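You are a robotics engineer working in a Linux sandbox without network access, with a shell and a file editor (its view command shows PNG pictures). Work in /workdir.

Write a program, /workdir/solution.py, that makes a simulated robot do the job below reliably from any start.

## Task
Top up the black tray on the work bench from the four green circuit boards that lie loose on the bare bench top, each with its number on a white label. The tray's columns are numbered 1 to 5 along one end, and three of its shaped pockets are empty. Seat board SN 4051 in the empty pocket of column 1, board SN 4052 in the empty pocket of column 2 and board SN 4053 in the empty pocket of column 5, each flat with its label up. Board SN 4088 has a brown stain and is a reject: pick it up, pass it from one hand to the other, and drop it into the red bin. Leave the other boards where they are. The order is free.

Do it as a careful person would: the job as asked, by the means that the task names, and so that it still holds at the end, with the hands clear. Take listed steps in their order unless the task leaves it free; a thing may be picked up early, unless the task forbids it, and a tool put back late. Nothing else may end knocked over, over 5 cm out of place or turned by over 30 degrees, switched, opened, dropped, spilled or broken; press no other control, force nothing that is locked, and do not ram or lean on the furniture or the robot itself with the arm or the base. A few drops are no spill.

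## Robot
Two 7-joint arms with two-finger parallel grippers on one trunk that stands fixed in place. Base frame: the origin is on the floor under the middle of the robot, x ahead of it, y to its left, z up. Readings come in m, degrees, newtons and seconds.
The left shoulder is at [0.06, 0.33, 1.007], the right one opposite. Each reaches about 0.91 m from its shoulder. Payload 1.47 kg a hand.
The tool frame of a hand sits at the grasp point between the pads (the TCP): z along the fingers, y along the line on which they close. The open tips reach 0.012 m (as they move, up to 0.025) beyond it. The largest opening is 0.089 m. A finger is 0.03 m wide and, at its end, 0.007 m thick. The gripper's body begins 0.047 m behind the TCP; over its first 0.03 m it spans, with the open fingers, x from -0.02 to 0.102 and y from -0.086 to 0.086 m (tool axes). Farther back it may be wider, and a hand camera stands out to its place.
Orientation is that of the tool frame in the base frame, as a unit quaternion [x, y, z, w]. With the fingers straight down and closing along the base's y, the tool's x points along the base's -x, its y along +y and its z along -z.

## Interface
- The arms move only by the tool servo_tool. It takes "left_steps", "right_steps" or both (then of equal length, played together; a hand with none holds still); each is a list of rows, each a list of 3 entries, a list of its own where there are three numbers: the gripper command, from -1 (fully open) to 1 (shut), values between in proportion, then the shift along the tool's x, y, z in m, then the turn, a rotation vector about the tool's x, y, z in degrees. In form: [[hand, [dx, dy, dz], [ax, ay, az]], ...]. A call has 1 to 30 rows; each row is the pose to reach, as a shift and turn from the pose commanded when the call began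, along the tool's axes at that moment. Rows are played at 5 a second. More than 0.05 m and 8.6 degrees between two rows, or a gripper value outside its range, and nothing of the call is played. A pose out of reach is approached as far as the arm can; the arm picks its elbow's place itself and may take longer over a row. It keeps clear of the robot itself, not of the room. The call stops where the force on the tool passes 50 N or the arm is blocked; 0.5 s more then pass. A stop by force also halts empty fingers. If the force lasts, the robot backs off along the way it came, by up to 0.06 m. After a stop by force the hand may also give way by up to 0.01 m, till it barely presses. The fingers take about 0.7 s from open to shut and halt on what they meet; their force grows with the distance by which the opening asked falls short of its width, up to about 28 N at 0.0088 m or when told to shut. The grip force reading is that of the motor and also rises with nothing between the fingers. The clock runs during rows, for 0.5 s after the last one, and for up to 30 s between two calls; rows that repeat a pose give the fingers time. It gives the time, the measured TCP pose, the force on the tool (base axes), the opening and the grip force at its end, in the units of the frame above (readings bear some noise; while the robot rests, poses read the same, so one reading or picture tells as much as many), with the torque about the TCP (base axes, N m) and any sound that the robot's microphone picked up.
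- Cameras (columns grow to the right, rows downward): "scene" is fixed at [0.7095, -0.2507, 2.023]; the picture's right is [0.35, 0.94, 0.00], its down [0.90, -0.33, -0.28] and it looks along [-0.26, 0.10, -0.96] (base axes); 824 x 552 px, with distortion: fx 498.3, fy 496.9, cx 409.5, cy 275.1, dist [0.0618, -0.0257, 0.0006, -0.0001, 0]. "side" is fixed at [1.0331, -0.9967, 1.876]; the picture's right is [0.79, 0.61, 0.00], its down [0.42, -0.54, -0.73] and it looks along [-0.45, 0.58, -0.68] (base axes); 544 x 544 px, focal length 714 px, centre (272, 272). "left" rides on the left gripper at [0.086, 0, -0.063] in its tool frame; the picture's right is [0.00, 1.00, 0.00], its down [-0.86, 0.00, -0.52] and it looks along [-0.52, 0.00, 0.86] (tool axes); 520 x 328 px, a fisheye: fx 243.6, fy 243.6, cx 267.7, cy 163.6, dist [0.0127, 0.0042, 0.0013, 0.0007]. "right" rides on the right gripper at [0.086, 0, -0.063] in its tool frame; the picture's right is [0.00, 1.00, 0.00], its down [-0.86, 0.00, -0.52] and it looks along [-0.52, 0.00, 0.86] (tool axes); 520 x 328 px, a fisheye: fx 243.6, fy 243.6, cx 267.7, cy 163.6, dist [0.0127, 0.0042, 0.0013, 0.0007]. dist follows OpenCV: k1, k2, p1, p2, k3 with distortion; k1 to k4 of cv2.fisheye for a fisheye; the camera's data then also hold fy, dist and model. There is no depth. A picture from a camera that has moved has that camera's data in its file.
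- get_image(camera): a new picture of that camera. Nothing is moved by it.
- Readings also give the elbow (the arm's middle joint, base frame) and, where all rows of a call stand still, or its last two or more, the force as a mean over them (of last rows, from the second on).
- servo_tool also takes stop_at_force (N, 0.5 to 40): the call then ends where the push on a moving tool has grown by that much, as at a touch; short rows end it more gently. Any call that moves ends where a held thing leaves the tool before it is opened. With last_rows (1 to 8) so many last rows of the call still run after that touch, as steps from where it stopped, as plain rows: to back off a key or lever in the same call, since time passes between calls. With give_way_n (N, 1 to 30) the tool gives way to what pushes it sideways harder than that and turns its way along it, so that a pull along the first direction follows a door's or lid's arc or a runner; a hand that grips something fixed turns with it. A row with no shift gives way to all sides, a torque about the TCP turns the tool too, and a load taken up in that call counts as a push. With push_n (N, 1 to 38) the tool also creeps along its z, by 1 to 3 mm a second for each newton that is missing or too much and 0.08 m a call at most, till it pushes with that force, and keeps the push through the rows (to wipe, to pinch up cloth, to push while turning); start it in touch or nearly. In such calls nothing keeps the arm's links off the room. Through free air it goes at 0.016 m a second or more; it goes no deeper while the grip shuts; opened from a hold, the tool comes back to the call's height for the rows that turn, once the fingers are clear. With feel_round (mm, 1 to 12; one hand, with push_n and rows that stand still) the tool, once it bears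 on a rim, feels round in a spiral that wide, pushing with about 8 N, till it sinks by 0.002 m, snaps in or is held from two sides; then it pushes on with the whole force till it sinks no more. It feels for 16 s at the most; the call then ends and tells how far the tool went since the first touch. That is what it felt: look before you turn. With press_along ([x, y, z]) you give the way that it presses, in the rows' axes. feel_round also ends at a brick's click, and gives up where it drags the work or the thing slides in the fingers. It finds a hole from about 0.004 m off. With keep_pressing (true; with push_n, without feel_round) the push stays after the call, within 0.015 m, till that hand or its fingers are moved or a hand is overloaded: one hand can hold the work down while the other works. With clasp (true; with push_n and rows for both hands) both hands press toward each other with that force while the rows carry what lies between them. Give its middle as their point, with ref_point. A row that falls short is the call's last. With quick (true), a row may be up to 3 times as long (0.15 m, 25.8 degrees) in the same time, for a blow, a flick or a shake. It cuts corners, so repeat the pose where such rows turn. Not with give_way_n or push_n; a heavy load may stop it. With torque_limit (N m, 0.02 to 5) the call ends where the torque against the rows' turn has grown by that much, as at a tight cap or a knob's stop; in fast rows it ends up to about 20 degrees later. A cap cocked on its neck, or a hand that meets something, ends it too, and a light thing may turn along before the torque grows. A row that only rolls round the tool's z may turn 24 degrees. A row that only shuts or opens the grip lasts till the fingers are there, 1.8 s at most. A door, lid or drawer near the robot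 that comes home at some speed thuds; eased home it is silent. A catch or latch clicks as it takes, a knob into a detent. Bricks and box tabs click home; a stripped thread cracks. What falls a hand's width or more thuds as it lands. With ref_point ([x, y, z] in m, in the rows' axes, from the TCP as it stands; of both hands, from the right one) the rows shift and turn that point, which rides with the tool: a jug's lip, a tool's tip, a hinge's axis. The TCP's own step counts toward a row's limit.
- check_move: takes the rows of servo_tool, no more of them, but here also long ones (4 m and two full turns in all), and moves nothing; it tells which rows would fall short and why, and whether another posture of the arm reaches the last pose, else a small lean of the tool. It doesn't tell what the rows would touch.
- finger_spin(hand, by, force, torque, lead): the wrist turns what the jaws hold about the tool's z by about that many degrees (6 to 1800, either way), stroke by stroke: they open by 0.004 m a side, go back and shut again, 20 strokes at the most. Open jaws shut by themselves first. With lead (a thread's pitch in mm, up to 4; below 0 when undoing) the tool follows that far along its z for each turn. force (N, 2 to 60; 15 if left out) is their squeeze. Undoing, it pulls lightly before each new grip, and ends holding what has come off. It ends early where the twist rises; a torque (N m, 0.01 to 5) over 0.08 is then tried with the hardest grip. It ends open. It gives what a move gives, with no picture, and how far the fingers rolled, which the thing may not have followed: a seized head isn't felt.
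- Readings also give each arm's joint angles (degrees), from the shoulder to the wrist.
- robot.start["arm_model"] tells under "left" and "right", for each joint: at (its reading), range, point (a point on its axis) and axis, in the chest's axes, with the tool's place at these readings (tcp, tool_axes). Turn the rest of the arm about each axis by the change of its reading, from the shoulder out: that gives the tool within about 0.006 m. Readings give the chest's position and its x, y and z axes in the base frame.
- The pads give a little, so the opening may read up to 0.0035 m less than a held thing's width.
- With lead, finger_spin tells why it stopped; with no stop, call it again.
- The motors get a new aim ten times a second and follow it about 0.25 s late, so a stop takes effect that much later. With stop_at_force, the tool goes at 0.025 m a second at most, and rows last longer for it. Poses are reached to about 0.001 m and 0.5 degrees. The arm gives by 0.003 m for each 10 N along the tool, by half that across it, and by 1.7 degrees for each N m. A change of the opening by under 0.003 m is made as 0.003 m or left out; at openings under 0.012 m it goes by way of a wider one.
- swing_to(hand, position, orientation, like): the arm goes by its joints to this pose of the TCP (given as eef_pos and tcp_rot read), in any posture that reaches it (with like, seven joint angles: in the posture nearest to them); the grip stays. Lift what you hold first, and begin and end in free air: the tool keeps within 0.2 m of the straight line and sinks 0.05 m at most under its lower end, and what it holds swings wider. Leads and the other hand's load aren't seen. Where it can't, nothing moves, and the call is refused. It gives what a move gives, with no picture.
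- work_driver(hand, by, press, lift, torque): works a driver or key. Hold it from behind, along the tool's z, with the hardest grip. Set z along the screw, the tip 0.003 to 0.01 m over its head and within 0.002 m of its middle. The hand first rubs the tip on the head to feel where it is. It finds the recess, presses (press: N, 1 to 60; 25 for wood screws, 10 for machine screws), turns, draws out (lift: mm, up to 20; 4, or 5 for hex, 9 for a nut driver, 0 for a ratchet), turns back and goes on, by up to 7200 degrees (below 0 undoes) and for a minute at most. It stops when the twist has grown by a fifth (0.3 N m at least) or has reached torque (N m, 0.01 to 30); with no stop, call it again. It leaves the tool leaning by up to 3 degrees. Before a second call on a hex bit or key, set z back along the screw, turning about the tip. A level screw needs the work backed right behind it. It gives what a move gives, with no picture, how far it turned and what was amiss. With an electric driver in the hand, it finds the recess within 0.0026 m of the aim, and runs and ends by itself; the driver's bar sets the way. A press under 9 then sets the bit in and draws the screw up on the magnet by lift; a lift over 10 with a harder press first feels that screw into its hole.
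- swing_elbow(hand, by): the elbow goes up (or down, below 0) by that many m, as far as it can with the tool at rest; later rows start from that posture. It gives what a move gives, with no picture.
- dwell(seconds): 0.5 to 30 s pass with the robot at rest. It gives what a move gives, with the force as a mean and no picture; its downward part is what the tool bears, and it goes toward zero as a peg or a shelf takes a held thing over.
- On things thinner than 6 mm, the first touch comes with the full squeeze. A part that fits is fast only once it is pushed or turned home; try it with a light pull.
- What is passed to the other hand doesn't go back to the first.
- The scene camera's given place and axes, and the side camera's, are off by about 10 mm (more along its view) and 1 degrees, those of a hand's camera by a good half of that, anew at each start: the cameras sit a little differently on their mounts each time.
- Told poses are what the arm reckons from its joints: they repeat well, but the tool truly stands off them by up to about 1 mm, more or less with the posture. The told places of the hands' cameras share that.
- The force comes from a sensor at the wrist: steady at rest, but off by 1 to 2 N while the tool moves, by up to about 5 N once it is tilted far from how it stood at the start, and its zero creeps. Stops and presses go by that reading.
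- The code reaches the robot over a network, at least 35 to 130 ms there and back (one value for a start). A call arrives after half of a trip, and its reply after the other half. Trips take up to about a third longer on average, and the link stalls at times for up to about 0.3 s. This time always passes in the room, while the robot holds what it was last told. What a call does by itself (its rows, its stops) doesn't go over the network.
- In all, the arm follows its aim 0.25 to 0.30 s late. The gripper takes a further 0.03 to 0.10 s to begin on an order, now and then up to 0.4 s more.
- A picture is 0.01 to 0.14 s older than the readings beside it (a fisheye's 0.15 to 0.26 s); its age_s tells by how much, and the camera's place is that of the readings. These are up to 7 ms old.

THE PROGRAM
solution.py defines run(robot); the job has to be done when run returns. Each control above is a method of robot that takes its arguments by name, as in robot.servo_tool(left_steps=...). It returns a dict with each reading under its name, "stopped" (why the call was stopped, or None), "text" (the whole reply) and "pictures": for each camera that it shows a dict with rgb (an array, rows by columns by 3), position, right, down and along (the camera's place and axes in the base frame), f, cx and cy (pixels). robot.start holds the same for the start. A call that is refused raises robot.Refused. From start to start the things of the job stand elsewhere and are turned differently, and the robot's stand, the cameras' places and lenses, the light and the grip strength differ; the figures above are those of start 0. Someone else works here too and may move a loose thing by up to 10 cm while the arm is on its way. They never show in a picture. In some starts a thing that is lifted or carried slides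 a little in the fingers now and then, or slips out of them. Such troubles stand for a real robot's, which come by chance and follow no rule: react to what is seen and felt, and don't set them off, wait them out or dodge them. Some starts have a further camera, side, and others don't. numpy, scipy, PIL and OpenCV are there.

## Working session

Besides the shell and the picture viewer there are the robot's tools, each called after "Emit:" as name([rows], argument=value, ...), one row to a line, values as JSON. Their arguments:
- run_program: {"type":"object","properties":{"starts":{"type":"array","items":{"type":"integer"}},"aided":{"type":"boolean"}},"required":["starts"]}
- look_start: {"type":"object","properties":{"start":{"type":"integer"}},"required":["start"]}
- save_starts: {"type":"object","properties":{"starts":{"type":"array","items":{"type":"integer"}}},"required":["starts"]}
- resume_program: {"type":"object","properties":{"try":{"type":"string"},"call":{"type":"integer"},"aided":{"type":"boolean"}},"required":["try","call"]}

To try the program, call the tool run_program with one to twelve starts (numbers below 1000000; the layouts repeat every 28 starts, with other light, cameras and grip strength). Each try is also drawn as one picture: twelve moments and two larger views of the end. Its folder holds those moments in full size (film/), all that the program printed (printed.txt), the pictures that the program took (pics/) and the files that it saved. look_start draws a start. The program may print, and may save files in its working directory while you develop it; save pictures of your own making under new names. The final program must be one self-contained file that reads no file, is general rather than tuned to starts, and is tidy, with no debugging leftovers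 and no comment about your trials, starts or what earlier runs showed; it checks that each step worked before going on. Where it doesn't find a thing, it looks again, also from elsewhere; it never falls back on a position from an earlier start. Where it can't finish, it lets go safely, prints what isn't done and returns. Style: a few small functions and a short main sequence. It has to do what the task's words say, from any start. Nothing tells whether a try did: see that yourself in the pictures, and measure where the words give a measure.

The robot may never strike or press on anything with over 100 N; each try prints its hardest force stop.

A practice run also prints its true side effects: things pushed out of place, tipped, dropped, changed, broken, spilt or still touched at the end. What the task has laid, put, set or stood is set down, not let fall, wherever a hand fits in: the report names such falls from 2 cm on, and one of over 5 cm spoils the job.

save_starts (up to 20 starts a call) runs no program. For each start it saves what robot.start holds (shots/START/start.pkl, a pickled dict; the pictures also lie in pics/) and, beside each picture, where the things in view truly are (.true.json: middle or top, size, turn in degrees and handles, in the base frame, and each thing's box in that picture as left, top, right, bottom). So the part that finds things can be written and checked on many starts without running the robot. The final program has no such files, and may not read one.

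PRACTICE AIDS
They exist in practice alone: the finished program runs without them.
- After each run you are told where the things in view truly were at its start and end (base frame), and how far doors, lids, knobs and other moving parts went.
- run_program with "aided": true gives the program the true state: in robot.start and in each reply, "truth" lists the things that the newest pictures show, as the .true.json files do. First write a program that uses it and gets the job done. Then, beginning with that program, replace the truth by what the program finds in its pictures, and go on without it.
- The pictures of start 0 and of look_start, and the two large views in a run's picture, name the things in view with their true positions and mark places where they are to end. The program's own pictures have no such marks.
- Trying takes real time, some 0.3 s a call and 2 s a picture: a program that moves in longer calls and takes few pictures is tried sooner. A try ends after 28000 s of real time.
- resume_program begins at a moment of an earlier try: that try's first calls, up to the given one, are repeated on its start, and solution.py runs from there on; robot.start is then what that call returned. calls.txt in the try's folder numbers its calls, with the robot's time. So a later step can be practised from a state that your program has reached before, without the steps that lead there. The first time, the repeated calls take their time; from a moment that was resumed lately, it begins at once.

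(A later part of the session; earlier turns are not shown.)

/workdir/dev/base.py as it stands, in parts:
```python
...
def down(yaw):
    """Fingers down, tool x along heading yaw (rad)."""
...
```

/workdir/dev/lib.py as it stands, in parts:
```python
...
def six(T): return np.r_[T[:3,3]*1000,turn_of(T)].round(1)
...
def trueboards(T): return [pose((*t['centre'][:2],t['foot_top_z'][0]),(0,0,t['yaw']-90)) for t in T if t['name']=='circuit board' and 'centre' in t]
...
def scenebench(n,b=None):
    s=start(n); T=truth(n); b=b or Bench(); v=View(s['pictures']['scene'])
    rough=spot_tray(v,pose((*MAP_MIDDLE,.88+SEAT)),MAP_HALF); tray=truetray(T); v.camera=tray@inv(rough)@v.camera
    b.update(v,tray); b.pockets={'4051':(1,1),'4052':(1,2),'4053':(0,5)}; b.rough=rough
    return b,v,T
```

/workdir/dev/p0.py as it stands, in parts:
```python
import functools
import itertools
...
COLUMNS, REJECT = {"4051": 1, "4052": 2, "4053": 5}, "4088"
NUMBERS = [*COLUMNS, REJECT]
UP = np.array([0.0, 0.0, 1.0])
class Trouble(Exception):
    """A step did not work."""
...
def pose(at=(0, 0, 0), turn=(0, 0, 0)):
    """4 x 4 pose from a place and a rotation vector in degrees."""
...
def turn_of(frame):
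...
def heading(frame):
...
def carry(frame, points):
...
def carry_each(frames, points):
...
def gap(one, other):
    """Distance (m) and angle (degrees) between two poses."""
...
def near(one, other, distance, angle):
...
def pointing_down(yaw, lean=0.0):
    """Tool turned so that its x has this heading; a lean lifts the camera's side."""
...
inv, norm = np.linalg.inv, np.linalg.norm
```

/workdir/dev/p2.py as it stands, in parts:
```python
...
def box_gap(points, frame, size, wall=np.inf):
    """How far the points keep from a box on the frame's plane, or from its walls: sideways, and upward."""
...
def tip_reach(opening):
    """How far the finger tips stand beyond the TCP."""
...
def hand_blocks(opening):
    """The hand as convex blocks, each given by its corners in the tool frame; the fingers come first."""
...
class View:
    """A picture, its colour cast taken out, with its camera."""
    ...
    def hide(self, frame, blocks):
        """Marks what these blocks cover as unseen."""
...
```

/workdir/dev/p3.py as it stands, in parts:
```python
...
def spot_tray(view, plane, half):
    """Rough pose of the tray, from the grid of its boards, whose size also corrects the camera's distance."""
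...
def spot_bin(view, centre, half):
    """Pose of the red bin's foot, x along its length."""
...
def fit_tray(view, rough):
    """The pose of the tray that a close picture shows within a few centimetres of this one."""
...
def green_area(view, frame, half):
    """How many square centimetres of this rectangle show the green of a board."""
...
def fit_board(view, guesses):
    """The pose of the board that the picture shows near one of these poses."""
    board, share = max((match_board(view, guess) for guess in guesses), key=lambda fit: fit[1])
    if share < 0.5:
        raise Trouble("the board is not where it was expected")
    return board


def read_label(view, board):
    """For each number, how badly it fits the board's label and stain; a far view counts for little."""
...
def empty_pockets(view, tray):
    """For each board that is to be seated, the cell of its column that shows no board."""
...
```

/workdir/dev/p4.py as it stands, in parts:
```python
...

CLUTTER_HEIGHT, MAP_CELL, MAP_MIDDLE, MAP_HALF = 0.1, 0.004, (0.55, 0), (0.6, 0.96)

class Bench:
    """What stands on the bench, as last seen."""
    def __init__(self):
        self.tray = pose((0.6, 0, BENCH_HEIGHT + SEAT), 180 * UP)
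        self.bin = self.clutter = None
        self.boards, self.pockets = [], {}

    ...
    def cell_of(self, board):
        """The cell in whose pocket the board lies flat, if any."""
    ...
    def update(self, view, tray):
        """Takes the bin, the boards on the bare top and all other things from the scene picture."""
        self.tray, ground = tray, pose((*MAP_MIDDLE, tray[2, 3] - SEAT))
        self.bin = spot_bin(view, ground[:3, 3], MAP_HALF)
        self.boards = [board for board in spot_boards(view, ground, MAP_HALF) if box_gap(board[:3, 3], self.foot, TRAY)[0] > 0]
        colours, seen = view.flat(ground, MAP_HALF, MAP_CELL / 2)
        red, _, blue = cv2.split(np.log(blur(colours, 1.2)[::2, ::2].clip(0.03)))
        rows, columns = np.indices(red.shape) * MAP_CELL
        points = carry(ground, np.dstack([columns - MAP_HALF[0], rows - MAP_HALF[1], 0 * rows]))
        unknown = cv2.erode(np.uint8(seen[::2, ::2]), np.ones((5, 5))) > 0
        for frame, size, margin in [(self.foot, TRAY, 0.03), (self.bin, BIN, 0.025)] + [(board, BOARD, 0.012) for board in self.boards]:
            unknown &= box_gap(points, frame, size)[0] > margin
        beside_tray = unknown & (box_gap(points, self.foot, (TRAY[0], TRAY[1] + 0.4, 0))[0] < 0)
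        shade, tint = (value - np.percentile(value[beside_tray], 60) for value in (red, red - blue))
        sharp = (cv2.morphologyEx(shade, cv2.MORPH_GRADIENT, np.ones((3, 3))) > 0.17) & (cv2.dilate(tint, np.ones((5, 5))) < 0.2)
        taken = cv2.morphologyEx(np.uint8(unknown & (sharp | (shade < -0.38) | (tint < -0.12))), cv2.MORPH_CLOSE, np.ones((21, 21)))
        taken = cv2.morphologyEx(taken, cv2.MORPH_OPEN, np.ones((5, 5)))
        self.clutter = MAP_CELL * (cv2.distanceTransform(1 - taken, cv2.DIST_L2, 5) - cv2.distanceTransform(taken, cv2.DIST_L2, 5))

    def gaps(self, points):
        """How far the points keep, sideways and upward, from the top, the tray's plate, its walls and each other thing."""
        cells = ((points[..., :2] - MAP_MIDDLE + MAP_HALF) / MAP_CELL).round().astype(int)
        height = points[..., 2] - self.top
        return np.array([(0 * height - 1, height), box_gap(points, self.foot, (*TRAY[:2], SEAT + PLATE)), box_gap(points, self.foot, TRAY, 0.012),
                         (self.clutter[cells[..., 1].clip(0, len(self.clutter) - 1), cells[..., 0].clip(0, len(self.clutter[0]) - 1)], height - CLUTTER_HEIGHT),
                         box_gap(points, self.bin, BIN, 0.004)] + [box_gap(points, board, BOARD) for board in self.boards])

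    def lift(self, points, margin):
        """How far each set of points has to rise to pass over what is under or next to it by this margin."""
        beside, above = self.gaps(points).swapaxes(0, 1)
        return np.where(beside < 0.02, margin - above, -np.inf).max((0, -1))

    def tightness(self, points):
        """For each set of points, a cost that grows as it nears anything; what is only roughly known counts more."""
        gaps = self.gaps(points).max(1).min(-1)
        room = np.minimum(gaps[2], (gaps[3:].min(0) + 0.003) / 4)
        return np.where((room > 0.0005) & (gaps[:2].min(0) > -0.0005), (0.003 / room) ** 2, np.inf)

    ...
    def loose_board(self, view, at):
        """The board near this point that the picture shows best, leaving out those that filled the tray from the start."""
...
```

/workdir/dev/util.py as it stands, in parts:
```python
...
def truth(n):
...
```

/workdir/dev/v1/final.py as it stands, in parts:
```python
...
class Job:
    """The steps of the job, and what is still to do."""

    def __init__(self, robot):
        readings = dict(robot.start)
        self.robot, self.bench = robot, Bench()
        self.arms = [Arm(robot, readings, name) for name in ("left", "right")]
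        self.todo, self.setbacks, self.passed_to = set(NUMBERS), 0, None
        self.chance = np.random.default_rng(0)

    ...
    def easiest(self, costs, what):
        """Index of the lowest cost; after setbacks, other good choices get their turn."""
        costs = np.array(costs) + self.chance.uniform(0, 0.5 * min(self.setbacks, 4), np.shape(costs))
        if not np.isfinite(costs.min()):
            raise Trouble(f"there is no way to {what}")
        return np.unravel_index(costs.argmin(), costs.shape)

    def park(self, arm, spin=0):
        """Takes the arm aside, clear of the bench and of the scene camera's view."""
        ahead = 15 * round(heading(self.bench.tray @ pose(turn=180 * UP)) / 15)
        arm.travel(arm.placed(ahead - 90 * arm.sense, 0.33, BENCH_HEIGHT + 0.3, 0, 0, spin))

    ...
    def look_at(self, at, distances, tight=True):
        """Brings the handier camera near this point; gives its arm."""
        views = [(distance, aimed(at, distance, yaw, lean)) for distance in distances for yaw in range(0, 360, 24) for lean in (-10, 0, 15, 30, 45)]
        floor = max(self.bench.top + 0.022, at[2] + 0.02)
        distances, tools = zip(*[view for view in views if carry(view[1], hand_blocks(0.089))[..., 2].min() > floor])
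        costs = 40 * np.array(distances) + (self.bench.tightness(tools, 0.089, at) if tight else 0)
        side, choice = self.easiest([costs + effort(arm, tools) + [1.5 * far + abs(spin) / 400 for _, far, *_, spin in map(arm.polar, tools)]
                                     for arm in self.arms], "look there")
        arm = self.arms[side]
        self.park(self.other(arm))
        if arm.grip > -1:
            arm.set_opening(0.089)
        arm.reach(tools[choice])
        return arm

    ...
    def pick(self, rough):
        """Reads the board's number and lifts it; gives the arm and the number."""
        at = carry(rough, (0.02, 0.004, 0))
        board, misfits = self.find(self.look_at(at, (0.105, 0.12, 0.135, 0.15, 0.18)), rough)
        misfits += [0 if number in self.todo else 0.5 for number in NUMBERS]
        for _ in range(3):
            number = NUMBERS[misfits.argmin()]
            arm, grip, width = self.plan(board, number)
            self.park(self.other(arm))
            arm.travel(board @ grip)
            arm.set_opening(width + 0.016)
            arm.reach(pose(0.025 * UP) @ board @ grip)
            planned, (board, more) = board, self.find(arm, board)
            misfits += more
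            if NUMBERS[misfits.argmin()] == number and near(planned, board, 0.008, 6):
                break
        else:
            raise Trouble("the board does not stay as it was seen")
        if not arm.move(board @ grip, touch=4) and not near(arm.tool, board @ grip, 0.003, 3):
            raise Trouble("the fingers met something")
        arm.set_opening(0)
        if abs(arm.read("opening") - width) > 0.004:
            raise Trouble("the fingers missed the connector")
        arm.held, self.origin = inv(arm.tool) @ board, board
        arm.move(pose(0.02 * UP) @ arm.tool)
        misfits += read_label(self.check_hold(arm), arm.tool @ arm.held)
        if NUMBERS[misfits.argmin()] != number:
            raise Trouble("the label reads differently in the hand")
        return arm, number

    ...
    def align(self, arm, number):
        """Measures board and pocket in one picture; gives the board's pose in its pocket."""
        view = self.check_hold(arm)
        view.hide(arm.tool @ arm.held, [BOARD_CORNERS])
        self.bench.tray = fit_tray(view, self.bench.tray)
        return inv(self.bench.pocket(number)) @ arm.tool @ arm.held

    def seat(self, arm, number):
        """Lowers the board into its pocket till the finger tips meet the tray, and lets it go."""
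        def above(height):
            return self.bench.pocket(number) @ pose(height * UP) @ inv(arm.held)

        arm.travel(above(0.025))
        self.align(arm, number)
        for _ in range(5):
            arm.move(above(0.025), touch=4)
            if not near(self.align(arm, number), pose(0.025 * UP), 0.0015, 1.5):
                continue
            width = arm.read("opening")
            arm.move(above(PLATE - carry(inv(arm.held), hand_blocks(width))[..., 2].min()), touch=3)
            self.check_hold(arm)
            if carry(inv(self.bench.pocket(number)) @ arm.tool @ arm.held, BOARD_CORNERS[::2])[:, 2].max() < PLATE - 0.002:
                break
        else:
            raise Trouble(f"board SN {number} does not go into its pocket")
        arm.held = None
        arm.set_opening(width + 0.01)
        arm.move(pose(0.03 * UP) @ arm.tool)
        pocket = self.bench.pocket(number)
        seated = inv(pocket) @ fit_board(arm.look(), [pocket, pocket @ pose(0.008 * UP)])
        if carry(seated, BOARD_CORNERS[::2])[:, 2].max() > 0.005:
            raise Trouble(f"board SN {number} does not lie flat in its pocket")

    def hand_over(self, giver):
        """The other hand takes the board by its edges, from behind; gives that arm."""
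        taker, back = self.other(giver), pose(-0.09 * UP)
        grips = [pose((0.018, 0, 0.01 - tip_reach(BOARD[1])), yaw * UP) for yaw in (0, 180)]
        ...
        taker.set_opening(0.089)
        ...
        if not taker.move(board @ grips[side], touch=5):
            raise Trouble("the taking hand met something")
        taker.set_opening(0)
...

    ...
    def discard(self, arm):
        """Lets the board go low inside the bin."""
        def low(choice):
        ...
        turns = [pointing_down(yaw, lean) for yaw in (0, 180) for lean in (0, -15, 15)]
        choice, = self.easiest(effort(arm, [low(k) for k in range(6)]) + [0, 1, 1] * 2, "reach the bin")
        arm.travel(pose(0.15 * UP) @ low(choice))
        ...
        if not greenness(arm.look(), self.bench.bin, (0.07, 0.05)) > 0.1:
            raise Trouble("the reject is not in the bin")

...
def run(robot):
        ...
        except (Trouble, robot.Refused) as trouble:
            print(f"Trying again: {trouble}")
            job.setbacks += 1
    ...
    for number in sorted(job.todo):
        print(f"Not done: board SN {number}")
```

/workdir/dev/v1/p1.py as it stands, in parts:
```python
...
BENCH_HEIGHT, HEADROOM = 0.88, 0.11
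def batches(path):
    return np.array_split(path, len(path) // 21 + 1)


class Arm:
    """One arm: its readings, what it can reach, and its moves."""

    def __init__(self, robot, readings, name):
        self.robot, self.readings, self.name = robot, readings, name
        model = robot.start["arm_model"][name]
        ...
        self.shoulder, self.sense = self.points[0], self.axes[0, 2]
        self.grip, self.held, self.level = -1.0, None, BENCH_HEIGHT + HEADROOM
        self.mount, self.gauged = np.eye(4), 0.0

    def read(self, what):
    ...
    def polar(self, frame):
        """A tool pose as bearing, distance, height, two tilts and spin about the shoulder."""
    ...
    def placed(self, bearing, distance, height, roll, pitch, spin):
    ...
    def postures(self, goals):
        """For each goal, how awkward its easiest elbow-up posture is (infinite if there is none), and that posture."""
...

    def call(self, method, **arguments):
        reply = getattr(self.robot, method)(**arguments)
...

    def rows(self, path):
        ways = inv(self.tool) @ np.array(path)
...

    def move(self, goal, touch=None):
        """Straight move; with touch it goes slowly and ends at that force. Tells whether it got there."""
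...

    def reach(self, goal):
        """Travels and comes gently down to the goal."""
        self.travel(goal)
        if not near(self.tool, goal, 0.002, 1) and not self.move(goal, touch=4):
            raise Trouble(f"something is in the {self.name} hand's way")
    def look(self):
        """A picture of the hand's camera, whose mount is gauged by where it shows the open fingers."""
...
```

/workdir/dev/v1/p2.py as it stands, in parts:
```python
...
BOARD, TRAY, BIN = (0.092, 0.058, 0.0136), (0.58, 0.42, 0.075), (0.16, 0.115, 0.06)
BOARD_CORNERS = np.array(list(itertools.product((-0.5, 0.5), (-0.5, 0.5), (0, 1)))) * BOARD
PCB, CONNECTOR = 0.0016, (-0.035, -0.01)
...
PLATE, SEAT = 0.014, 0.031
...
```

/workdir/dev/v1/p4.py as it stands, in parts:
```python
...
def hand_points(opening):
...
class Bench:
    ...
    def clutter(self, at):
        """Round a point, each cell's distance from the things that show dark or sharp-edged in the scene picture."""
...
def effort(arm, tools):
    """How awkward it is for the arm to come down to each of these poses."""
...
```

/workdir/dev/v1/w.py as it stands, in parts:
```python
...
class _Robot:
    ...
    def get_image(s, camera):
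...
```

View /workdir/dev/v/g.png

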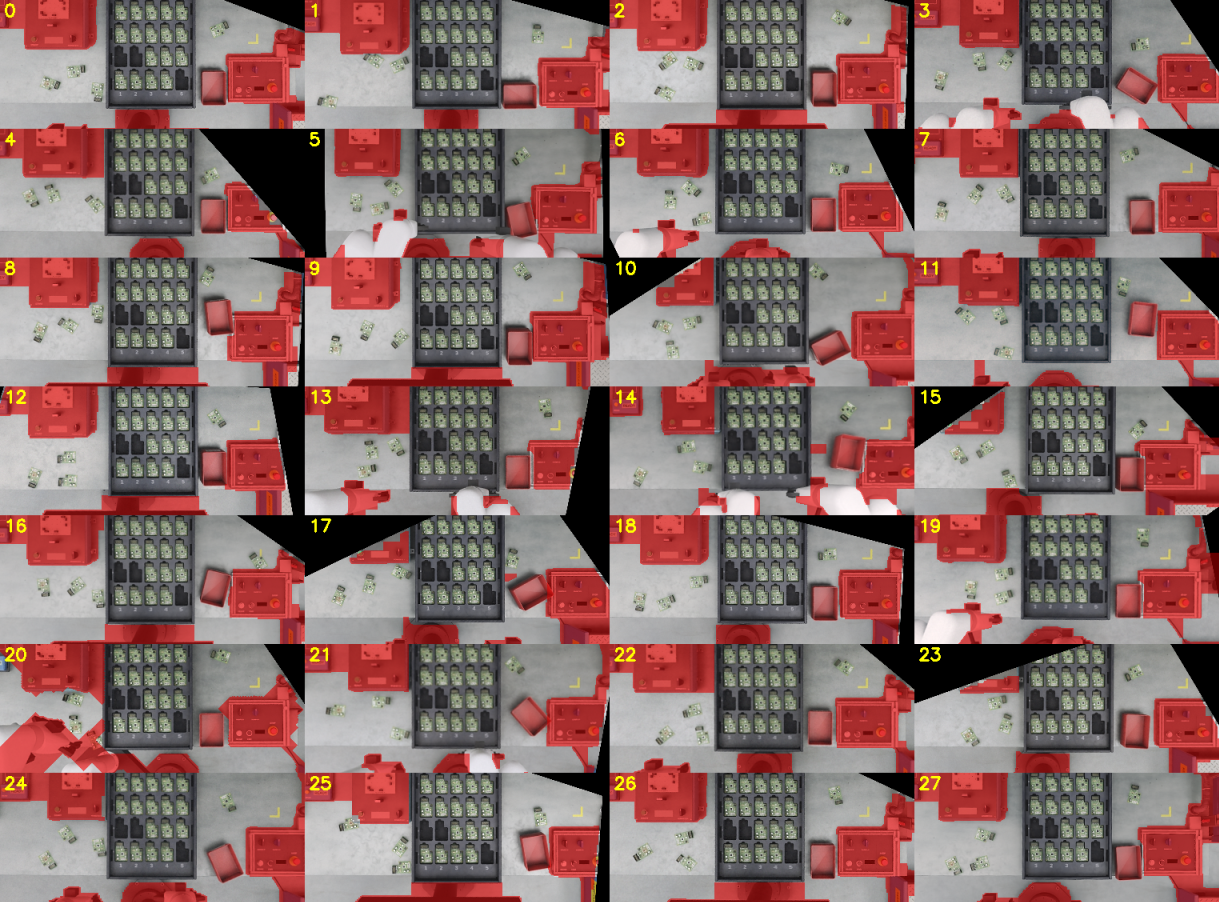

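```bash
cd /workdir/dev; python - <<'E'
from lib import *
seen={}
for n in range(28):
    for t in truth(n):
        if 'circuit' not in t['name'] and t['name'] not in seen: seen[t['name']]=t.get('centre',t.get('top'))
print(seen)
E
python - <<'E'
s=open('/workdir/dev/p1.py').read()
s=s.replace("len(path) // 21 + 1","len(path) // 25 + 1")
s=s.replace('''    def __init__(self, robot, readings, name):
        self.robot, self.readings, self.name = robot, readings, name''','''    def __init__(self, robot, readings, bench, name):
        self.robot, self.readings, self.bench, self.name = robot, readings, bench, name''')
s=s.replace('''        self.grip, self.held, self.level = -1.0, None, BENCH_HEIGHT + HEADROOM
''','''        self.grip, self.held, self.took_at = -1.0, None, None
''')
a=s.index("    def call(self"); b=s.index("    def rows(self")
s=s[:a]+'''    def effort(self, tools):
        """How awkward it is to come down to each of these poses."""
        return self.postures(np.vstack([tools, overhead(tools)]))[0].reshape(2, -1).sum(0)

    def call(self, method, **arguments):
        reply = getattr(self.robot, method)(**arguments)
        self.readings.update(reply)
        if self.held is not None:
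            self.bench.last_place = (self.tool @ self.held)[:3, 3]
            if self.read("opening") < 0.008 or "left the tool" in str(reply["stopped"]):
                self.held = None
                raise Trouble(f"the board slipped out of the {self.name} hand")
        return reply["stopped"]

'''+s[b:]
a=s.index("    def move(self"); b=s.index("    def reach(self")
s=s[:a]+'''    def move(self, goal, touch=None, **options):
        """Straight move; with touch it goes slowly and ends at that force. Tells whether it got there."""
        start = self.tool
        way = inv(start) @ goal
        count = int(max(norm(way[:3, 3]) / (0.005 if touch else 0.025), norm(turn_of(way)) / 6)) + 1
        path = [start @ pose(way[:3, 3] * k, turn_of(way) * k) for k in np.arange(1, count + 1) / count] + [goal]
        if touch:
            options["stop_at_force"] = touch
        return not any(self.call("servo_tool", **self.rows(part), **options) for part in batches(path))

    def set_opening(self, width):
        self.grip = float(np.clip(1 - width / 0.0445, -1, 1))
        self.call("servo_tool", **self.rows([self.tool] * 2))

    def take(self, board, width):
        self.set_opening(0)
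        if abs(self.read("opening") - width) > 0.004:
            raise Trouble(f"the {self.name} hand missed the board")
        self.held, self.took_at = inv(self.tool) @ board, self.tool

    def release(self, by=0.01):
        self.held = None
        self.set_opening(self.read("opening") + by)

    def arc(self, goal, via):
        """A way round the shoulder that keeps the last joint in its range: high and drawn in when empty, else low."""
        start, end = self.polar(self.tool), self.polar(goal)
        for place, last_joint in ((start, self.read("joint angles")[6]), (end, self.postures([goal])[1][0, 6])):
            place[5] -= 360 * np.round((place[5] + self.sense * last_joint) / 360)
        done = np.linspace(np.zeros(6), np.ones(6), 200)
        if self.held is None:
            early, late = (slice(1, 5), 0) if end[1] < start[1] else (0, slice(1, 5))
            done[:, early], done[:, late] = 1 - (1 - done[:, early]) ** 2.5, done[:, late] ** 2.5
        path = np.array([self.placed(*between) for between in start + done * (end - start)])
        return overhead(path) if self.held is None else self.bench.low_way(path, self.held, via)

    def travel(self, goal, via=None):
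        """Up, and across to above the goal."""
        path = self.arc(goal, via)
        if not near(self.tool, path[0], 0.003, 1):
            self.move(path[0])
        if near(self.tool, path[-1], 0.003, 1):
            return
        rows = np.cumsum([np.max(np.divide(gap(one, other), (0.032, 6))) for one, other in zip(path, path[1:])])
        for part in batches([*path[1:][np.diff(rows.astype(int), prepend=0) > 0], path[-1], path[-1]]):
            if "every row is in reach" not in self.robot.check_move(**self.rows(part))["text"]:
                self.swing(path[-1])
                break
            if self.call("servo_tool", **self.rows(part)):
                break
        if not near(self.tool, path[-1], 0.01, 3):
            raise Trouble(f"the {self.name} hand did not get there")

    def swing(self, goal):
        """Goes by the joints, high up, where no smooth way leads to the goal."""
        start, end = overhead([self.tool, goal], HEADROOM + 0.08)
        self.move(start)
        self.call("swing_to", hand=self.name, position=end[:3, 3].tolist(),
                  orientation=Rotation.from_matrix(end[:3, :3]).as_quat().tolist(), like=self.postures([end])[1][0].tolist())
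        self.move(goal)

'''+s[b:]
s=s.replace('''class Arm:''','''def overhead(tools, room=HEADROOM):
    """The poses, each raised till the whole hand is above all that stands about."""
    tools = np.array(tools)
    tools[:, 2, 3] += (BENCH_HEIGHT + room - carry_each(tools, hand_points(0.04))[..., 2].min(1)).clip(0)
    return tools


class Arm:''')
s=s.replace('''        if not near(self.tool, goal, 0.002, 1) and not self.move(goal, touch=4):''','''        if not near(self.tool, goal, 0.002, 1) and not self.move(goal, touch=4) and not near(self.tool, goal, 0.004, 3):''')
s+='''
    def check_hold(self):
        """Measures how the board sits in the fingers; gives the picture."""
        view, pivot = self.look(), pose((0, 0, 0.02))
        guesses = [self.tool @ pivot @ pose(turn=(0, droop, 0)) @ inv(pivot) @ self.held for droop in (0, -10, 10, -22, 22)]
        self.held = inv(self.tool) @ fit_board(view, guesses)
        return view
'''
open('/workdir/dev/p1.py','w').write(s)

s=open('/workdir/dev/p4.py').read()
s=s.replace("CLUTTER_HEIGHT, MAP_CELL, MAP_MIDDLE, MAP_HALF = 0.1, 0.004, (0.55, 0), (0.6, 0.96)","CLUTTER_HEIGHT, MAP_CELL, MAP_HALF = 0.1, 0.004, (0.52, 0.96)")
s=s.replace("self.bin = self.clutter = None","self.ground = self.bin = self.clutter = self.last_place = None")
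s=s.replace('''        self.tray, ground = tray, pose((*MAP_MIDDLE, tray[2, 3] - SEAT))
        self.bin = spot_bin(view, ground[:3, 3], MAP_HALF)
''','''        self.tray = tray
        ground = self.ground = pose(tray[:3, 3] - SEAT * UP, heading(tray) * UP)
        self.bin = spot_bin(view, ground[:3, 3], (0.7, 0.7))
''')
s=s.replace("cells = ((points[..., :2] - MAP_MIDDLE + MAP_HALF) / MAP_CELL).round().astype(int)","cells = ((carry(inv(self.ground), points)[..., :2].clip(np.negative(MAP_HALF), MAP_HALF) + MAP_HALF) / MAP_CELL).round().astype(int)")
s=s.replace("self.clutter[cells[..., 1].clip(0, len(self.clutter) - 1), cells[..., 0].clip(0, len(self.clutter[0]) - 1)]","self.clutter[cells[..., 1], cells[..., 0]]")
a=s.index("    def lift(self"); b=s.index("    def tightness")
s=s[:a]+'''    def low_way(self, tools, held, via):
        """The poses, shifted so that the held board goes by this point and passes just safely over what is in its way."""
        middles = (tools @ held)[:, :2, 3]
        corners = np.array([middles[0], middles[0] if via is None else via[:2], middles[-1]])
        far = np.cumsum([0, *norm(np.diff(corners, axis=0), axis=1) + 1e-6])
        tools[:, :2, 3] += np.transpose([np.interp(np.linspace(0, far[-1], len(tools)), far, line) for line in corners.T]) - middles
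        lifts = np.zeros(len(tools)) - 1
        for points, margin in ((hand_points(0.04), 0.012), (carry(held, BOARD_CORNERS), 0.028)):
            beside, above = self.gaps(carry_each(tools, points)).swapaxes(0, 1)
            lifts = np.maximum(lifts, np.where(beside < 0.018, margin - above, -1).max((0, 2)))
        lifts[[0, -1]] = lifts[[0, -1]].clip(0)
        steps = np.arange(len(tools))
        tools[:, 2, 3] = (tools[:, 2, 3] + lifts - 0.006 * np.abs(steps - steps[:, None])).max(1)
        return tools

'''+s[b:]
s+='''
    def free_places(self, board, distances):
        """Level poses round this board, on its support and away from the bench's edge, each with the room round it."""
        support = self.top + (SEAT + PLATE) * (box_gap(board[:3, 3], self.foot, TRAY)[0] < -0.006)
        places = np.array([(*board[:2, 3] + distance * np.array([np.cos(a), np.sin(a)]), support) for distance in distances for a in np.arange(8) * np.pi / 4])
        beside, above = self.gaps(places + 0.002 * UP).swapaxes(0, 1)
        room = np.minimum(np.where(above < 0, beside, 1).min(0), TRAY[0] / 2 - carry(inv(self.foot), places)[:, 0])
        return [(pose(places[k]), room[k]) for k in np.argsort(-room) if room[k] > 0.02]

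    def in_bin(self, view):
        """Whether the picture shows a board inside the bin and not across its rim."""
        inside, around = (green_area(view, self.bin @ pose(BIN[2] * UP), np.divide(BIN[:2], 2) + margin) for margin in (0.004, 0.018))
        return inside > 8 and around - inside < 1


# ---------------------------------------------------------------- grips

def tips_at(point, yaw, lean, opening):
    """Tool pose that puts the finger tips on this point; as it leans more, their lower corner."""
    corner = -0.015 * np.sign(lean)
    shift = corner * max(0, 1 - abs(lean) / 45) ** 2
    return pose(point) @ pointing_down(yaw) @ pose((shift, 0, 0), (0, lean, 0)) @ pose((-corner, 0, -tip_reach(opening)))


def aimed(at, distance, yaw, lean):
    """Tool pose whose camera has this point at that distance, a little above the middle of its picture."""
    turned = pointing_down(yaw, lean)
    return pose(at - carry(turned, np.array([0.086, 0, -0.063]) + distance * np.array([-0.326, 0, 0.946]))) @ turned


def stances(places, yaws, pitches):
    """Board poses over each place, turned and pitched, with their lowest corner at its height."""
    turns = [pose(turn=yaw * UP) @ pose(turn=(0, pitch, 0)) for yaw in yaws for pitch in pitches]
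    return np.array([place @ pose(-carry(turn, BOARD_CORNERS)[:, 2].min() * UP) @ turn for place in places for turn in turns])


# Ways to hold a board: the tool's pose on it, the width between the fingers, and a cost.
CONNECTOR_GRIPS = [(tips_at((*CONNECTOR, height), yaw, lean, width), width, cost + shallow + (lean / 25) ** 2)
                   for yaw, width, cost in ((0, 0.035, 0), (90, 0.018, 1), (-90, 0.018, 1), (180, 0.035, 2))
                   for lean in range(-30, 50, 10) for height, shallow in ((0.007, 0), (0.0095, 3))]
UNDERSIDE_GRIPS = [(pose(turn=(180, 0, 0)) @ tips_at(point, yaw, 55, width), width, 0)
                   for point, yaw, width in (((0.024, 0, -0.009), 180, 0.058), ((-0.026, 0.0095, -0.009), 0, 0.039))]
EDGE_GRIP = pose((0.012 + tip_reach(BOARD[1]), 0, 0.001)) @ pointing_down(180, 90)
'''
open('/workdir/dev/p4.py','w').write(s)
s=open('/workdir/dev/lib.py').read()
s=s.replace("pose((*MAP_MIDDLE,.88+SEAT)),MAP_HALF","pose((.55,0,.88+SEAT)),(.6,.95)")
open('/workdir/dev/lib.py','w').write(s)
E
cat > p5.py <<'E'


# ---------------------------------------------------------------- the job

Plan = collections.namedtuple("Plan", "cost arm board grip width goal")


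class Job:
    """The steps of the job, and what is still to do."""

    def __init__(self, robot):
        readings = dict(robot.start)
        self.robot, self.bench = robot, Bench()
        self.arms = [Arm(robot, readings, self.bench, name) for name in ("left", "right")]
        self.todo, self.places, self.setbacks, self.passed_to = set(NUMBERS), [], 0, None
        self.chance = np.random.default_rng(0)

    def other(self, arm):
        return self.arms[arm is self.arms[0]]

    def easiest(self, costs, what):
        """Index of the lowest cost; after setbacks, other good choices get their turn."""
        costs = np.array(costs) + self.chance.uniform(0, 0.3 * min(self.setbacks, 6), np.shape(costs))
        if not np.isfinite(costs).any():
            raise Trouble(f"there is no way to {what}")
        return np.unravel_index(costs.argmin(), costs.shape)

    def strain(self, arm, tools, openings):
        """For each tool pose, a cost for how tight and awkward it is; infinite where the hand cannot be."""
        shape, tools = np.shape(tools)[:-2], np.reshape(tools, (-1, 4, 4))
        costs = self.bench.tightness(np.array([carry(tool, hand_points(opening)) for tool, opening in zip(tools, np.broadcast_to(openings, shape).flat)]))
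        if np.isfinite(costs).any():
            costs[np.isfinite(costs)] += arm.effort(tools[np.isfinite(costs)])
        return costs.reshape(shape)

    def park(self, arm, spin=0):
        """Takes the arm aside, clear of the bench and of the scene camera's view."""
        ahead = 15 * round(heading(self.bench.tray @ pose(turn=180 * UP)) / 15)
        arm.travel(arm.placed(ahead - 90 * arm.sense, 0.33, BENCH_HEIGHT + 0.3, 0, 0, spin))

    def look_at(self, at, distances):
        """A picture of this point, taken by the handier camera from one of these distances."""
        views = [(distance, aimed(at, distance, yaw, lean)) for distance in distances for yaw in range(0, 360, 24) for lean in (-10, 0, 15, 30, 45)]
        distances, tools = zip(*[view for view in views if carry(view[1], hand_points(0.089))[:, 2].min() > at[2] + 0.02])
        side, choice = self.easiest([self.strain(arm, tools, 0.089) + 40 * np.array(distances) + [1.5 * far + abs(spin) / 400 for _, far, *_, spin in map(arm.polar, tools)]
                                     for arm in self.arms], "look there")
        arm = self.arms[side]
        self.park(self.other(arm))
        if arm.grip > -1:
            arm.set_opening(0.089)
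        arm.reach(tools[choice])
        return arm.look()

    def scene(self):
        """The scene picture with both arms aside, and roughly where it shows the tray."""
        for arm in self.arms:
            for spin in (0, 60, -60, 120):
                if arm.gauged < 0.75 and arm.grip == -1:
                    self.park(arm, spin)
                    arm.look()
            self.park(arm)
        view = View(self.robot.get_image(camera="scene")["pictures"]["scene"])
        return view, spot_tray(view, pose((0.55, 0, BENCH_HEIGHT + SEAT)), (0.6, 0.95))

    def survey(self):
        """Finds the tray, its empty pockets and the bin, and lists the places where a loose board may lie."""
        bench = self.bench
        view, rough = self.scene()
        if not near(bench.tray, rough, 1, 8):
            bench.tray = rough
            view, rough = self.scene()
        bench.update(view, rough)
        tray = fit_tray(self.look_at(carry(rough, (0.1, 0, 0)), [0.23]), rough)
        view.camera = tray @ inv(rough) @ view.camera
        bench.update(view, tray)
        bench.pockets = bench.pockets or empty_pockets(view, tray)
        if self.passed_to and bench.in_bin(view):
            self.done(REJECT)
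        seen = sorted((board[:3, 3] for board in bench.boards), key=lambda at: box_gap(at, bench.foot, TRAY)[0] + self.chance.uniform(0, 0.02 * self.setbacks))
        elsewhere = carry(tray, [(0.12, -0.1, 0), (0.12, 0.1, 0), (0.16, -0.3, 0), (-0.05, 0.3, 0), (0.16, -0.55, 0), (-0.05, 0.1, 0), (0.16, 0.3, 0), (-0.15, 0.45, 0)])
        self.places = [at for at in (bench.last_place, *seen, *elsewhere) if at is not None]
        bench.last_place = None

    def done(self, number):
        self.todo.discard(number)
        self.bench.last_place = None
        if number == REJECT:
            self.passed_to = None

    def identify(self, board):
        """The board's exact pose from close by, and its number."""
        misfits = np.array([0 if number in self.todo else 0.5 for number in NUMBERS])
        for _ in range(3):
            view = self.look_at(carry(board, (0.02, 0.004, 0)), (0.105, 0.12, 0.135, 0.15, 0.18))
            board = fit_board(view, [board])
            misfits = misfits + read_label(view, board)
            if np.diff(np.sort(misfits))[0] > 0.15:
                return board, NUMBERS[misfits.argmin()]
            self.setbacks += 1
        raise Trouble("the label cannot be read")

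    def drops(self):
        """Poses low in the bin in which to let the reject go, and their costs."""
        goals = stances([self.bench.bin @ pose(height * UP) for height in (0.02, 0.04, 0.065)], (0, 180), (0, -45, -65))
        return goals, np.repeat([0, 2, 6], 6)

    def meetings(self, taker):
        """Poses low over the tray in which this arm can take the board by its edges, and their costs."""
        places = [pose(carry(self.bench.tray, (x, y, PLATE + 0.03))) for x in (0.15, 0.07) for y in (-0.08, 0, 0.08)]
        goals = stances(places, 90 * (taker is self.arms[0]) - 90 * (taker is self.arms[1]) + np.arange(-60, 61, 20), (-25, -45))
        costs = self.strain(taker, goals @ EDGE_GRIP, 0.089) + taker.effort(goals @ EDGE_GRIP @ pose(-0.1 * UP))
        costs += 8 * np.maximum(0.62, [taker.polar(goal)[1] for goal in goals]) - 5
        costs += self.strain(taker, self.drops()[0] @ EDGE_GRIP, 0.068).min()
        return goals[np.argsort(costs)[:16]], np.sort(costs)[:16]

    def goals(self, arm, board, number):
        """Where this arm may take the board, and the costs; a board without a number lies upside down."""
        if number is None:
            return stances([place for place, _ in self.bench.free_places(board, (0.04, 0.1))[:3]] or [board], range(0, 360, 30), (-70, 70)), 0
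        if number != REJECT:
            return np.array([self.bench.pocket(number) @ pose(0.008 * UP)]), 0
        return self.drops() if arm is self.passed_to else self.meetings(self.other(arm))

    def plan(self, arm, board, number, boards):
        """The best way for this arm to take the board from one of these poses, which come with costs."""
        grips, widths, costs = map(np.array, zip(*(CONNECTOR_GRIPS if number else UNDERSIDE_GRIPS)))
        if number == REJECT and arm is not self.passed_to:
            costs = np.where(carry_each(grips, hand_points(0.04))[..., 0].max(1) < 0.085, costs, np.inf)
        poses, extra = map(np.array, zip(*boards))
        starts = self.strain(arm, poses[:, None] @ grips, widths + 0.016) + costs + extra[:, None]
        good = np.argsort(starts.min(0))[:12 if number == REJECT else None]
        if not np.isfinite(starts).any():
            return Plan(np.inf, arm, *[None] * 4)
        goals, costs = self.goals(arm, board, number)
        totals = starts[:, good, None] + self.strain(arm, goals @ grips[good, None], widths[good, None] + 0.01) + costs
        start, grip, goal = self.easiest(totals.clip(max=99), "take the board")
        return Plan(totals[start, grip, goal], arm, poses[start], grips[good[grip]], widths[good[grip]], goals[goal])

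    def hover(self, arm, board, grip, opening):
        """Brings the hand over its place on the board, and gives the board's pose as seen from there."""
        self.park(self.other(arm))
        arm.travel(board @ grip)
        arm.set_opening(opening)
        arm.reach(pose(0.025 * UP) @ board @ grip)
        seen = fit_board(arm.look(), [board])
        if not near(board, seen, 0.01, 10):
            raise Trouble("the board is not where it was expected")
        return seen

    def slide(self, board, goal):
        """Slides the board to the goal under a finger tip."""
        at = carry(board, (0.006, 0.004, 0.004 * (board[2, 2] > 0)))
        tools = np.array([tips_at(at, yaw, lean, 0) for yaw in range(0, 360, 30) for lean in (0, -15, 15, 30)])
        shift = pose(np.append(goal[:2, 3], board[2, 3]), (heading(goal) - heading(board)) * UP) @ pose(-board[:3, 3])
        side, choice = self.easiest([self.strain(arm, [tools, shift @ tools], 0).sum(0) + [0, 1, 1, 2] * 12 for arm in self.arms], "free the board")
        arm, tool = self.arms[side], tools[choice]
        tool = self.hover(arm, board, inv(board) @ tool, 0) @ inv(board) @ tool
        self.bench.last_place = goal[:3, 3]
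        arm.move(pose(-0.015 * UP) @ tool, touch=3)
        arm.move(shift @ pose(-0.001 * UP) @ arm.tool, touch=12, push_n=6, press_along=(-arm.tool[2, :3]).tolist())
        arm.move(pose(0.03 * UP) @ arm.tool)
        self.places.insert(0, goal[:3, 3])

    def pick(self, plan):
        """Lifts the board as planned, and checks how it is held."""
        arm = plan.arm
        board = self.hover(arm, plan.board, plan.grip, plan.width + 0.016)
        if not arm.move(board @ plan.grip, touch=4) and not near(arm.tool, board @ plan.grip, 0.003, 3):
            raise Trouble("the fingers met something")
        self.bench.last_place = board[:3, 3]
        arm.take(board, plan.width)
        arm.move(pose(0.028 * UP) @ arm.tool)
        arm.check_hold()

    def convey(self, arm, goal):
        """Carries the board to above a pose over the tray, crossing the wall squarely."""
        tray = self.bench.tray
        arm.travel(goal @ inv(arm.held), carry(tray, carry(inv(tray), (arm.tool @ arm.held)[:3, 3]).clip((0, -0.13, 0), (0.168, 0.13, 0))))

    def align(self, arm, number):
        """Measures board and pocket in one picture; gives the board's pose in its pocket."""
        view = arm.check_hold()
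        view.hide(arm.tool @ arm.held, [BOARD_CORNERS])
        self.bench.tray = fit_tray(view, self.bench.tray)
        return inv(self.bench.pocket(number)) @ arm.tool @ arm.held

    def seat(self, arm, number):
        """Lowers the board into its pocket till the finger tips meet the tray, and lets it go."""
        def above(height):
            return self.bench.pocket(number) @ pose(height * UP) @ inv(arm.held)

        self.convey(arm, self.bench.pocket(number) @ pose(0.025 * UP))
        self.align(arm, number)
        for _ in range(5):
            arm.move(above(0.025), touch=4)
            if not near(self.align(arm, number), pose(0.025 * UP), 0.0015, 1.5):
                continue
            arm.move(above(PLATE - carry(inv(arm.held), hand_blocks(arm.read("opening")))[..., 2].min()), touch=3)
            arm.check_hold()
            if carry(inv(self.bench.pocket(number)) @ arm.tool @ arm.held, BOARD_CORNERS[::2])[:, 2].max() < PLATE - 0.0015:
                break
        else:
            raise Trouble(f"board SN {number} does not go into its pocket")
        arm.release()
        arm.move(pose(0.03 * UP) @ arm.tool)
        pocket = self.bench.pocket(number)
        if self.bench.cell_of(fit_board(arm.look(), [pocket, pocket @ pose(0.008 * UP)])) != self.bench.pockets[number]:
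            raise Trouble(f"board SN {number} does not lie flat in its pocket")

    def hand_over(self, giver, meeting):
        """The other hand takes the board by its edges, from the label's end."""
        taker = self.other(giver)
        self.convey(giver, meeting)
        taker.set_opening(0.089)
        taker.travel(giver.tool @ giver.held @ EDGE_GRIP @ pose(-0.1 * UP))
        giver.check_hold()
        board = giver.tool @ giver.held
        taker.move(board @ EDGE_GRIP @ pose(-0.045 * UP))
        if not taker.move(board @ EDGE_GRIP, touch=5):
            raise Trouble("the taking hand met something")
        taker.take(board, BOARD[1])
        self.passed_to = taker
        giver.release(0.016)
        giver.move(giver.tool @ pose(-0.05 * UP))
        self.park(giver)
        taker.check_hold()

    def discard(self, arm):
        """Lets the board go low inside the bin."""
        def low():
            goals, costs = self.drops()
            tools = goals @ inv(arm.held)
            return tools[self.easiest(self.strain(arm, tools, 0.068) + costs + [gap(arm.tool, tool)[1] / 90 for tool in tools], "reach the bin")]

        arm.travel(pose(0.07 * UP) @ low())
        view = arm.look()
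        view.hide(arm.tool @ arm.held, [BOARD_CORNERS])
        self.bench.bin = spot_bin(view, self.bench.bin[:3, 3], (0.22, 0.22))
        arm.reach(low())
        arm.release()
        self.park(arm)
        if not self.bench.in_bin(self.look_at(self.bench.bin[:3, 3] + BIN[2] * UP, [0.2])):
            raise Trouble("the reject is not in the bin")

    def turn_over(self, arm, goal):
        """Stands the board on one end, leaning label up, and lets it lie down."""
        arm.travel(goal @ inv(arm.held))
        arm.move(pose(-0.01 * UP) @ goal @ inv(arm.held), touch=3)
        arm.release(0.05)
        arm.move(pose(0.05 * UP) @ arm.tool)
        self.places.insert(0, goal[:3, 3])

    def handle(self, board):
        """Takes one loose board a step further: frees it, turns it over, seats it or discards it."""
        bench = self.bench
        bench.boards = [other for other in bench.boards if gap(other, board)[0] > 0.04]
        board, number = self.identify(board) if board[2, 2] > 0 else (board, None)
        if number in COLUMNS and bench.cell_of(board) == bench.pockets[number]:
            return self.done(number)
        arms = [self.passed_to] if self.passed_to and number not in COLUMNS else self.arms
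        plan = min((self.plan(arm, board, number, [(board, 0)]) for arm in arms), key=lambda plan: plan.cost)
        if plan.cost > 14:
            level = pose(turn=heading(board) * UP) @ (np.eye(4) if number else pose(0.011 * UP, (180, 0, 0)))
            freed = [(place @ pose(turn=turn * UP) @ level, 7 + abs(turn) / 30 - 50 * min(room, 0.08)) for place, room in bench.free_places(board, [0.045])[:4] for turn in (0, -35, 35)]
            if number in COLUMNS and near(board, bench.pocket(number), 0.015, 15):
                return self.slide(board, bench.pocket(number))
            better = min([self.plan(arm, board, number, freed) for arm in arms if freed] + [plan], key=lambda plan: plan.cost)
            if better is not plan or not np.isfinite(plan.cost):
                if not freed:
                    raise Trouble("the board is hemmed in")
                return self.slide(board, better.board if np.isfinite(better.cost) else freed[0][0])
        self.pick(plan)
        if number is None:
            return self.turn_over(plan.arm, plan.goal)
        if number != REJECT:
            self.seat(plan.arm, number)
        else:
            if plan.arm is not self.passed_to:
                self.hand_over(plan.arm, plan.goal)
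            self.discard(self.passed_to)
        self.done(number)

    def step(self):
        """Looks at the next place, and handles the board that lies there."""
        if not self.places:
            return self.survey()
        at = np.append(self.places.pop(0)[:2], self.bench.top + 0.03)
        board = self.bench.loose_board(self.look_at(at, [0.2]), at)
        if board is not None:
            self.handle(board)

    def let_go(self):
        """Sets a board that is still held down where it was taken, and lifts both hands clear."""
        for arm in sorted(self.arms, key=lambda arm: arm.held is not None):
            if arm.held is not None:
                arm.travel(arm.took_at)
                arm.move(pose(-0.06 * UP) @ arm.took_at, touch=3)
            if arm.grip == 1:
                arm.release(0.012)
            self.park(arm)


def run(robot):
    job, upset = Job(robot), False
    for _ in range(70):
        try:
            if upset or not job.todo:
                job.let_go()
            if not job.todo:
                break
            upset = False
            job.step()
        except (Trouble, robot.Refused) as trouble:
            print(f"Trying again: {trouble}")
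            job.places, job.setbacks, upset = [], job.setbacks + 1, True
    for number in sorted(job.todo):
        print(f"Not done: board SN {number}")
E
sed -i 's/^import functools/import collections\nimport functools/' p0.py
cat > t_plan.py <<'E'
from lib import *
import sys,time
class R: pass
class Stop(Exception): pass
def one(n):
    r=R(); r.start=start(n); job=Job(r); b,v,T=scenebench(n,job.bench)
    boards=sorted([x for x in trueboards(T) if x[2,3]<.89],key=lambda x:carry(inv(b.tray),x[:3,3])[1]); out=[]; t0=time.time()
    def pick(p): 
        g=inv(b.tray)@p.goal
        raise Stop(f"{p.arm.name[0]} {round(heading(p.grip)):4d}/{round(np.degrees(np.arcsin(p.grip[2,0]))):3d} {p.cost:4.1f}"+(f" at {six(g)[:2]} y{round(heading(p.goal))} p{round(np.degrees(np.arcsin(g[2,0])))}" if num=='4088' else ''))
    def hover(arm,board,grip,opening): raise Stop(f"SLIDE {arm.name[0]} {round(np.degrees(np.arcsin((board@grip)[2,0])))}")
    job.pick=pick; job.hover=hover
    for B,num in zip(boards,('4088','4051','4051','4053')):
        job.identify=lambda x:(x,num); b.boards=boards if num!='4088' else []
        try: job.handle(B)
        except (Stop,Trouble) as e: out.append(f'{num[2:]} {e}'.ljust(18))
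    return f'{n:2d} '+' | '.join(out[::-1])+f' {time.time()-t0:.0f}s'
from multiprocessing import Pool
for line in Pool(4).map(one,list(map(int,sys.argv[1:])) or range(28)): print(line)
E
nproc; time OMP_NUM_THREADS=1 OPENBLAS_NUM_THREADS=1 python t_plan.py
```

```text
{'rework bin': [0.46, -0.452, 0.91], 'station tray pocket B1': [0.61, -0.005, 0.911], 'station tray pocket B2': [0.61, -0.079, 0.911], 'station tray pocket A5': [0.498, -0.299, 0.911], 'station tray': [0.66, -0.152, 0.917], 'tester power switch': [0.697, 0.26, 0.966], 'white near button': [0.444, -0.38, 0.904]}
2
 0 53 r  -90/ 20  2.2 | 51 r   90/-10  1.4 | 51 l    0/-10  0.9 | 88 l    0/  0  1.2 at [150.   0.] y-50 p45 11s
 1 53 r  180/ 20  2.9 | 51 SLIDE l 0       | 51 SLIDE l -15     | 88 l    0/  0  1.7 at [150. -80.] y-130 p45 20s
 2 53 r  -90/ 20  2.3 | 51 l    0/  0  1.3 | 51 l  -90/  0  1.9 | 88 l    0/  0  1.2 at [150.  80.] y-50 p45 9s
 3 53 r   90/  0  1.1 | 51 SLIDE l 0       | 51 l   90/  0  1.1 | 88 l    0/  0  1.3 at [150.  80.] y-50 p45 14s
 4 53 r  180/  0  2.3 | 51 l    0/-10  1.3 | 51 l    0/-20  3.5 | 88 l    0/  0  1.8 at [150. -80.] y-130 p45 9s
 5 53 r   90/  0  1.1 | 51 SLIDE r 15      | 51 l    0/-10  1.3 | 88 l    0/  0  1.1 at [150. -80.] y-150 p45 17s
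 6 53 r    0/-30  4.9 | 51 r   90/-10  1.6 | 51 l  -90/-10  2.7 | 88 l   90/  0  2.7 at [150.   0.] y-50 p45 12s
 7 53 r  -90/ 20  2.0 | 51 l   90/  0  1.1 | 51 l    0/-20  2.5 | 88 l    0/  0  1.4 at [150.   0.] y-50 p45 9s
 8 53 r  180/ 30  9.0 | 51 l   90/ 10  1.6 | 51 l    0/-20  1.8 | 88 l    0/  0  1.3 at [150.   0.] y-50 p45 8s
 9 53 r  -90/ 30  3.2 | 51 l    0/-10  1.0 | 51 l    0/-10  0.8 | 88 l    0/-10  1.3 at [150.   0.] y-50 p45 10s
10 53 r  -90/ 20  2.7 | 51 l   90/-10  2.3 | 51 l   90/  0  1.5 | 88 l    0/  0  1.5 at [150.  80.] y-50 p45 9s
11 53 r    0/ 10  4.1 | 51 l    0/-10  1.4 | 51 l   90/ 20  2.8 | 88 l  -90/  0  3.3 at [150.  80.] y-70 p45 9s
12 53 r  -90/ 10  1.6 | 51 l    0/-10  0.7 | 51 l    0/-10  0.8 | 88 l    0/  0  1.3 at [150.   0.] y-50 p45 13s
13 53 r    0/ 10  0.8 | 51 l   90/  0  1.1 | 51 l  180/ 20  3.5 | 88 l    0/  0  1.4 at [150. -80.] y-130 p45 5s
14 53 r   90/ 10  1.7 | 51 l    0/  0  1.0 | 51 l   90/ 20  2.3 | 88 l    0/  0  1.3 at [150.  80.] y-50 p45 10s
15 53 r  180/ 10  2.8 | 51 r   90/  0  1.7 | 51 l    0/-20  1.5 | 88 l    0/  0  1.4 at [150. -80.] y-50 p45 10s
16 53 there is no way to free the board | 51 l   90/ 10  1.5 | 51 l    0/-10  0.7 | 88 l    0/  0  1.3 at [150.   0.] y-50 p45 17s
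17 53 r  -90/  0  1.1 | 51 SLIDE l 0       | 51 l    0/-20  1.5 | 88 l    0/  0  1.3 at [150.  80.] y-50 p45 14s
18 53 r   90/ 10  1.4 | 51 l    0/-20  2.5 | 51 l    0/-20  1.4 | 88 l    0/-10  1.6 at [150.  80.] y-70 p45 9s
19 53 r    0/ 20  3.9 | 51 r    0/  0  1.0 | 51 r   90/-10  2.0 | 88 l    0/  0  4.2 at [150. -80.] y-50 p45 8s
20 53 l   90/ 40  4.5 | 51 there is no way to free the board | 51 l   90/  0  2.0 | 88 l   90/ 10  5.7 at [150.  80.] y-130 p45 6s
21 53 r    0/ 10  1.7 | 51 l    0/-10  1.3 | 51 l  -90/ 20  2.3 | 88 l    0/  0  1.4 at [150. -80.] y-130 p45 7s
22 53 r   90/ 30  3.0 | 51 l    0/-10  0.7 | 51 l    0/-10  0.8 | 88 l    0/  0  1.3 at [150.   0.] y-50 p45 12s
23 53 r   90/ 20  2.0 | 51 l   90/ 10  2.5 | 51 r  -90/ 40  6.2 | 88 l    0/  0  1.6 at [150. -80.] y-130 p45 10s
24 53 r  -90/  0  1.4 | 51 l   90/  0  1.2 | 51 l   90/  0  1.1 | 88 l    0/-10  1.4 at [150.  80.] y-50 p45 6s
25 53 r  -90/-10  1.5 | 51 l   90/ 10  1.7 | 51 l    0/  0  1.1 | 88 l   90/ 10  2.4 at [150. -80.] y-150 p45 4s
26 53 r  -90/ 20  2.6 | 51 l    0/  0  1.0 | 51 l   90/  0  2.4 | 88 l    0/  0  1.2 at [150.  80.] y-50 p45 5s
27 53 r  180/ 40  4.9 | 51 SLIDE l 0       | 51 l    0/-20  1.8 | 88 l    0/  0  1.5 at [150.  80.] y-70 p45 10s
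real	2m44.230s
user	4m3.891s
sys	0m31.215s
```

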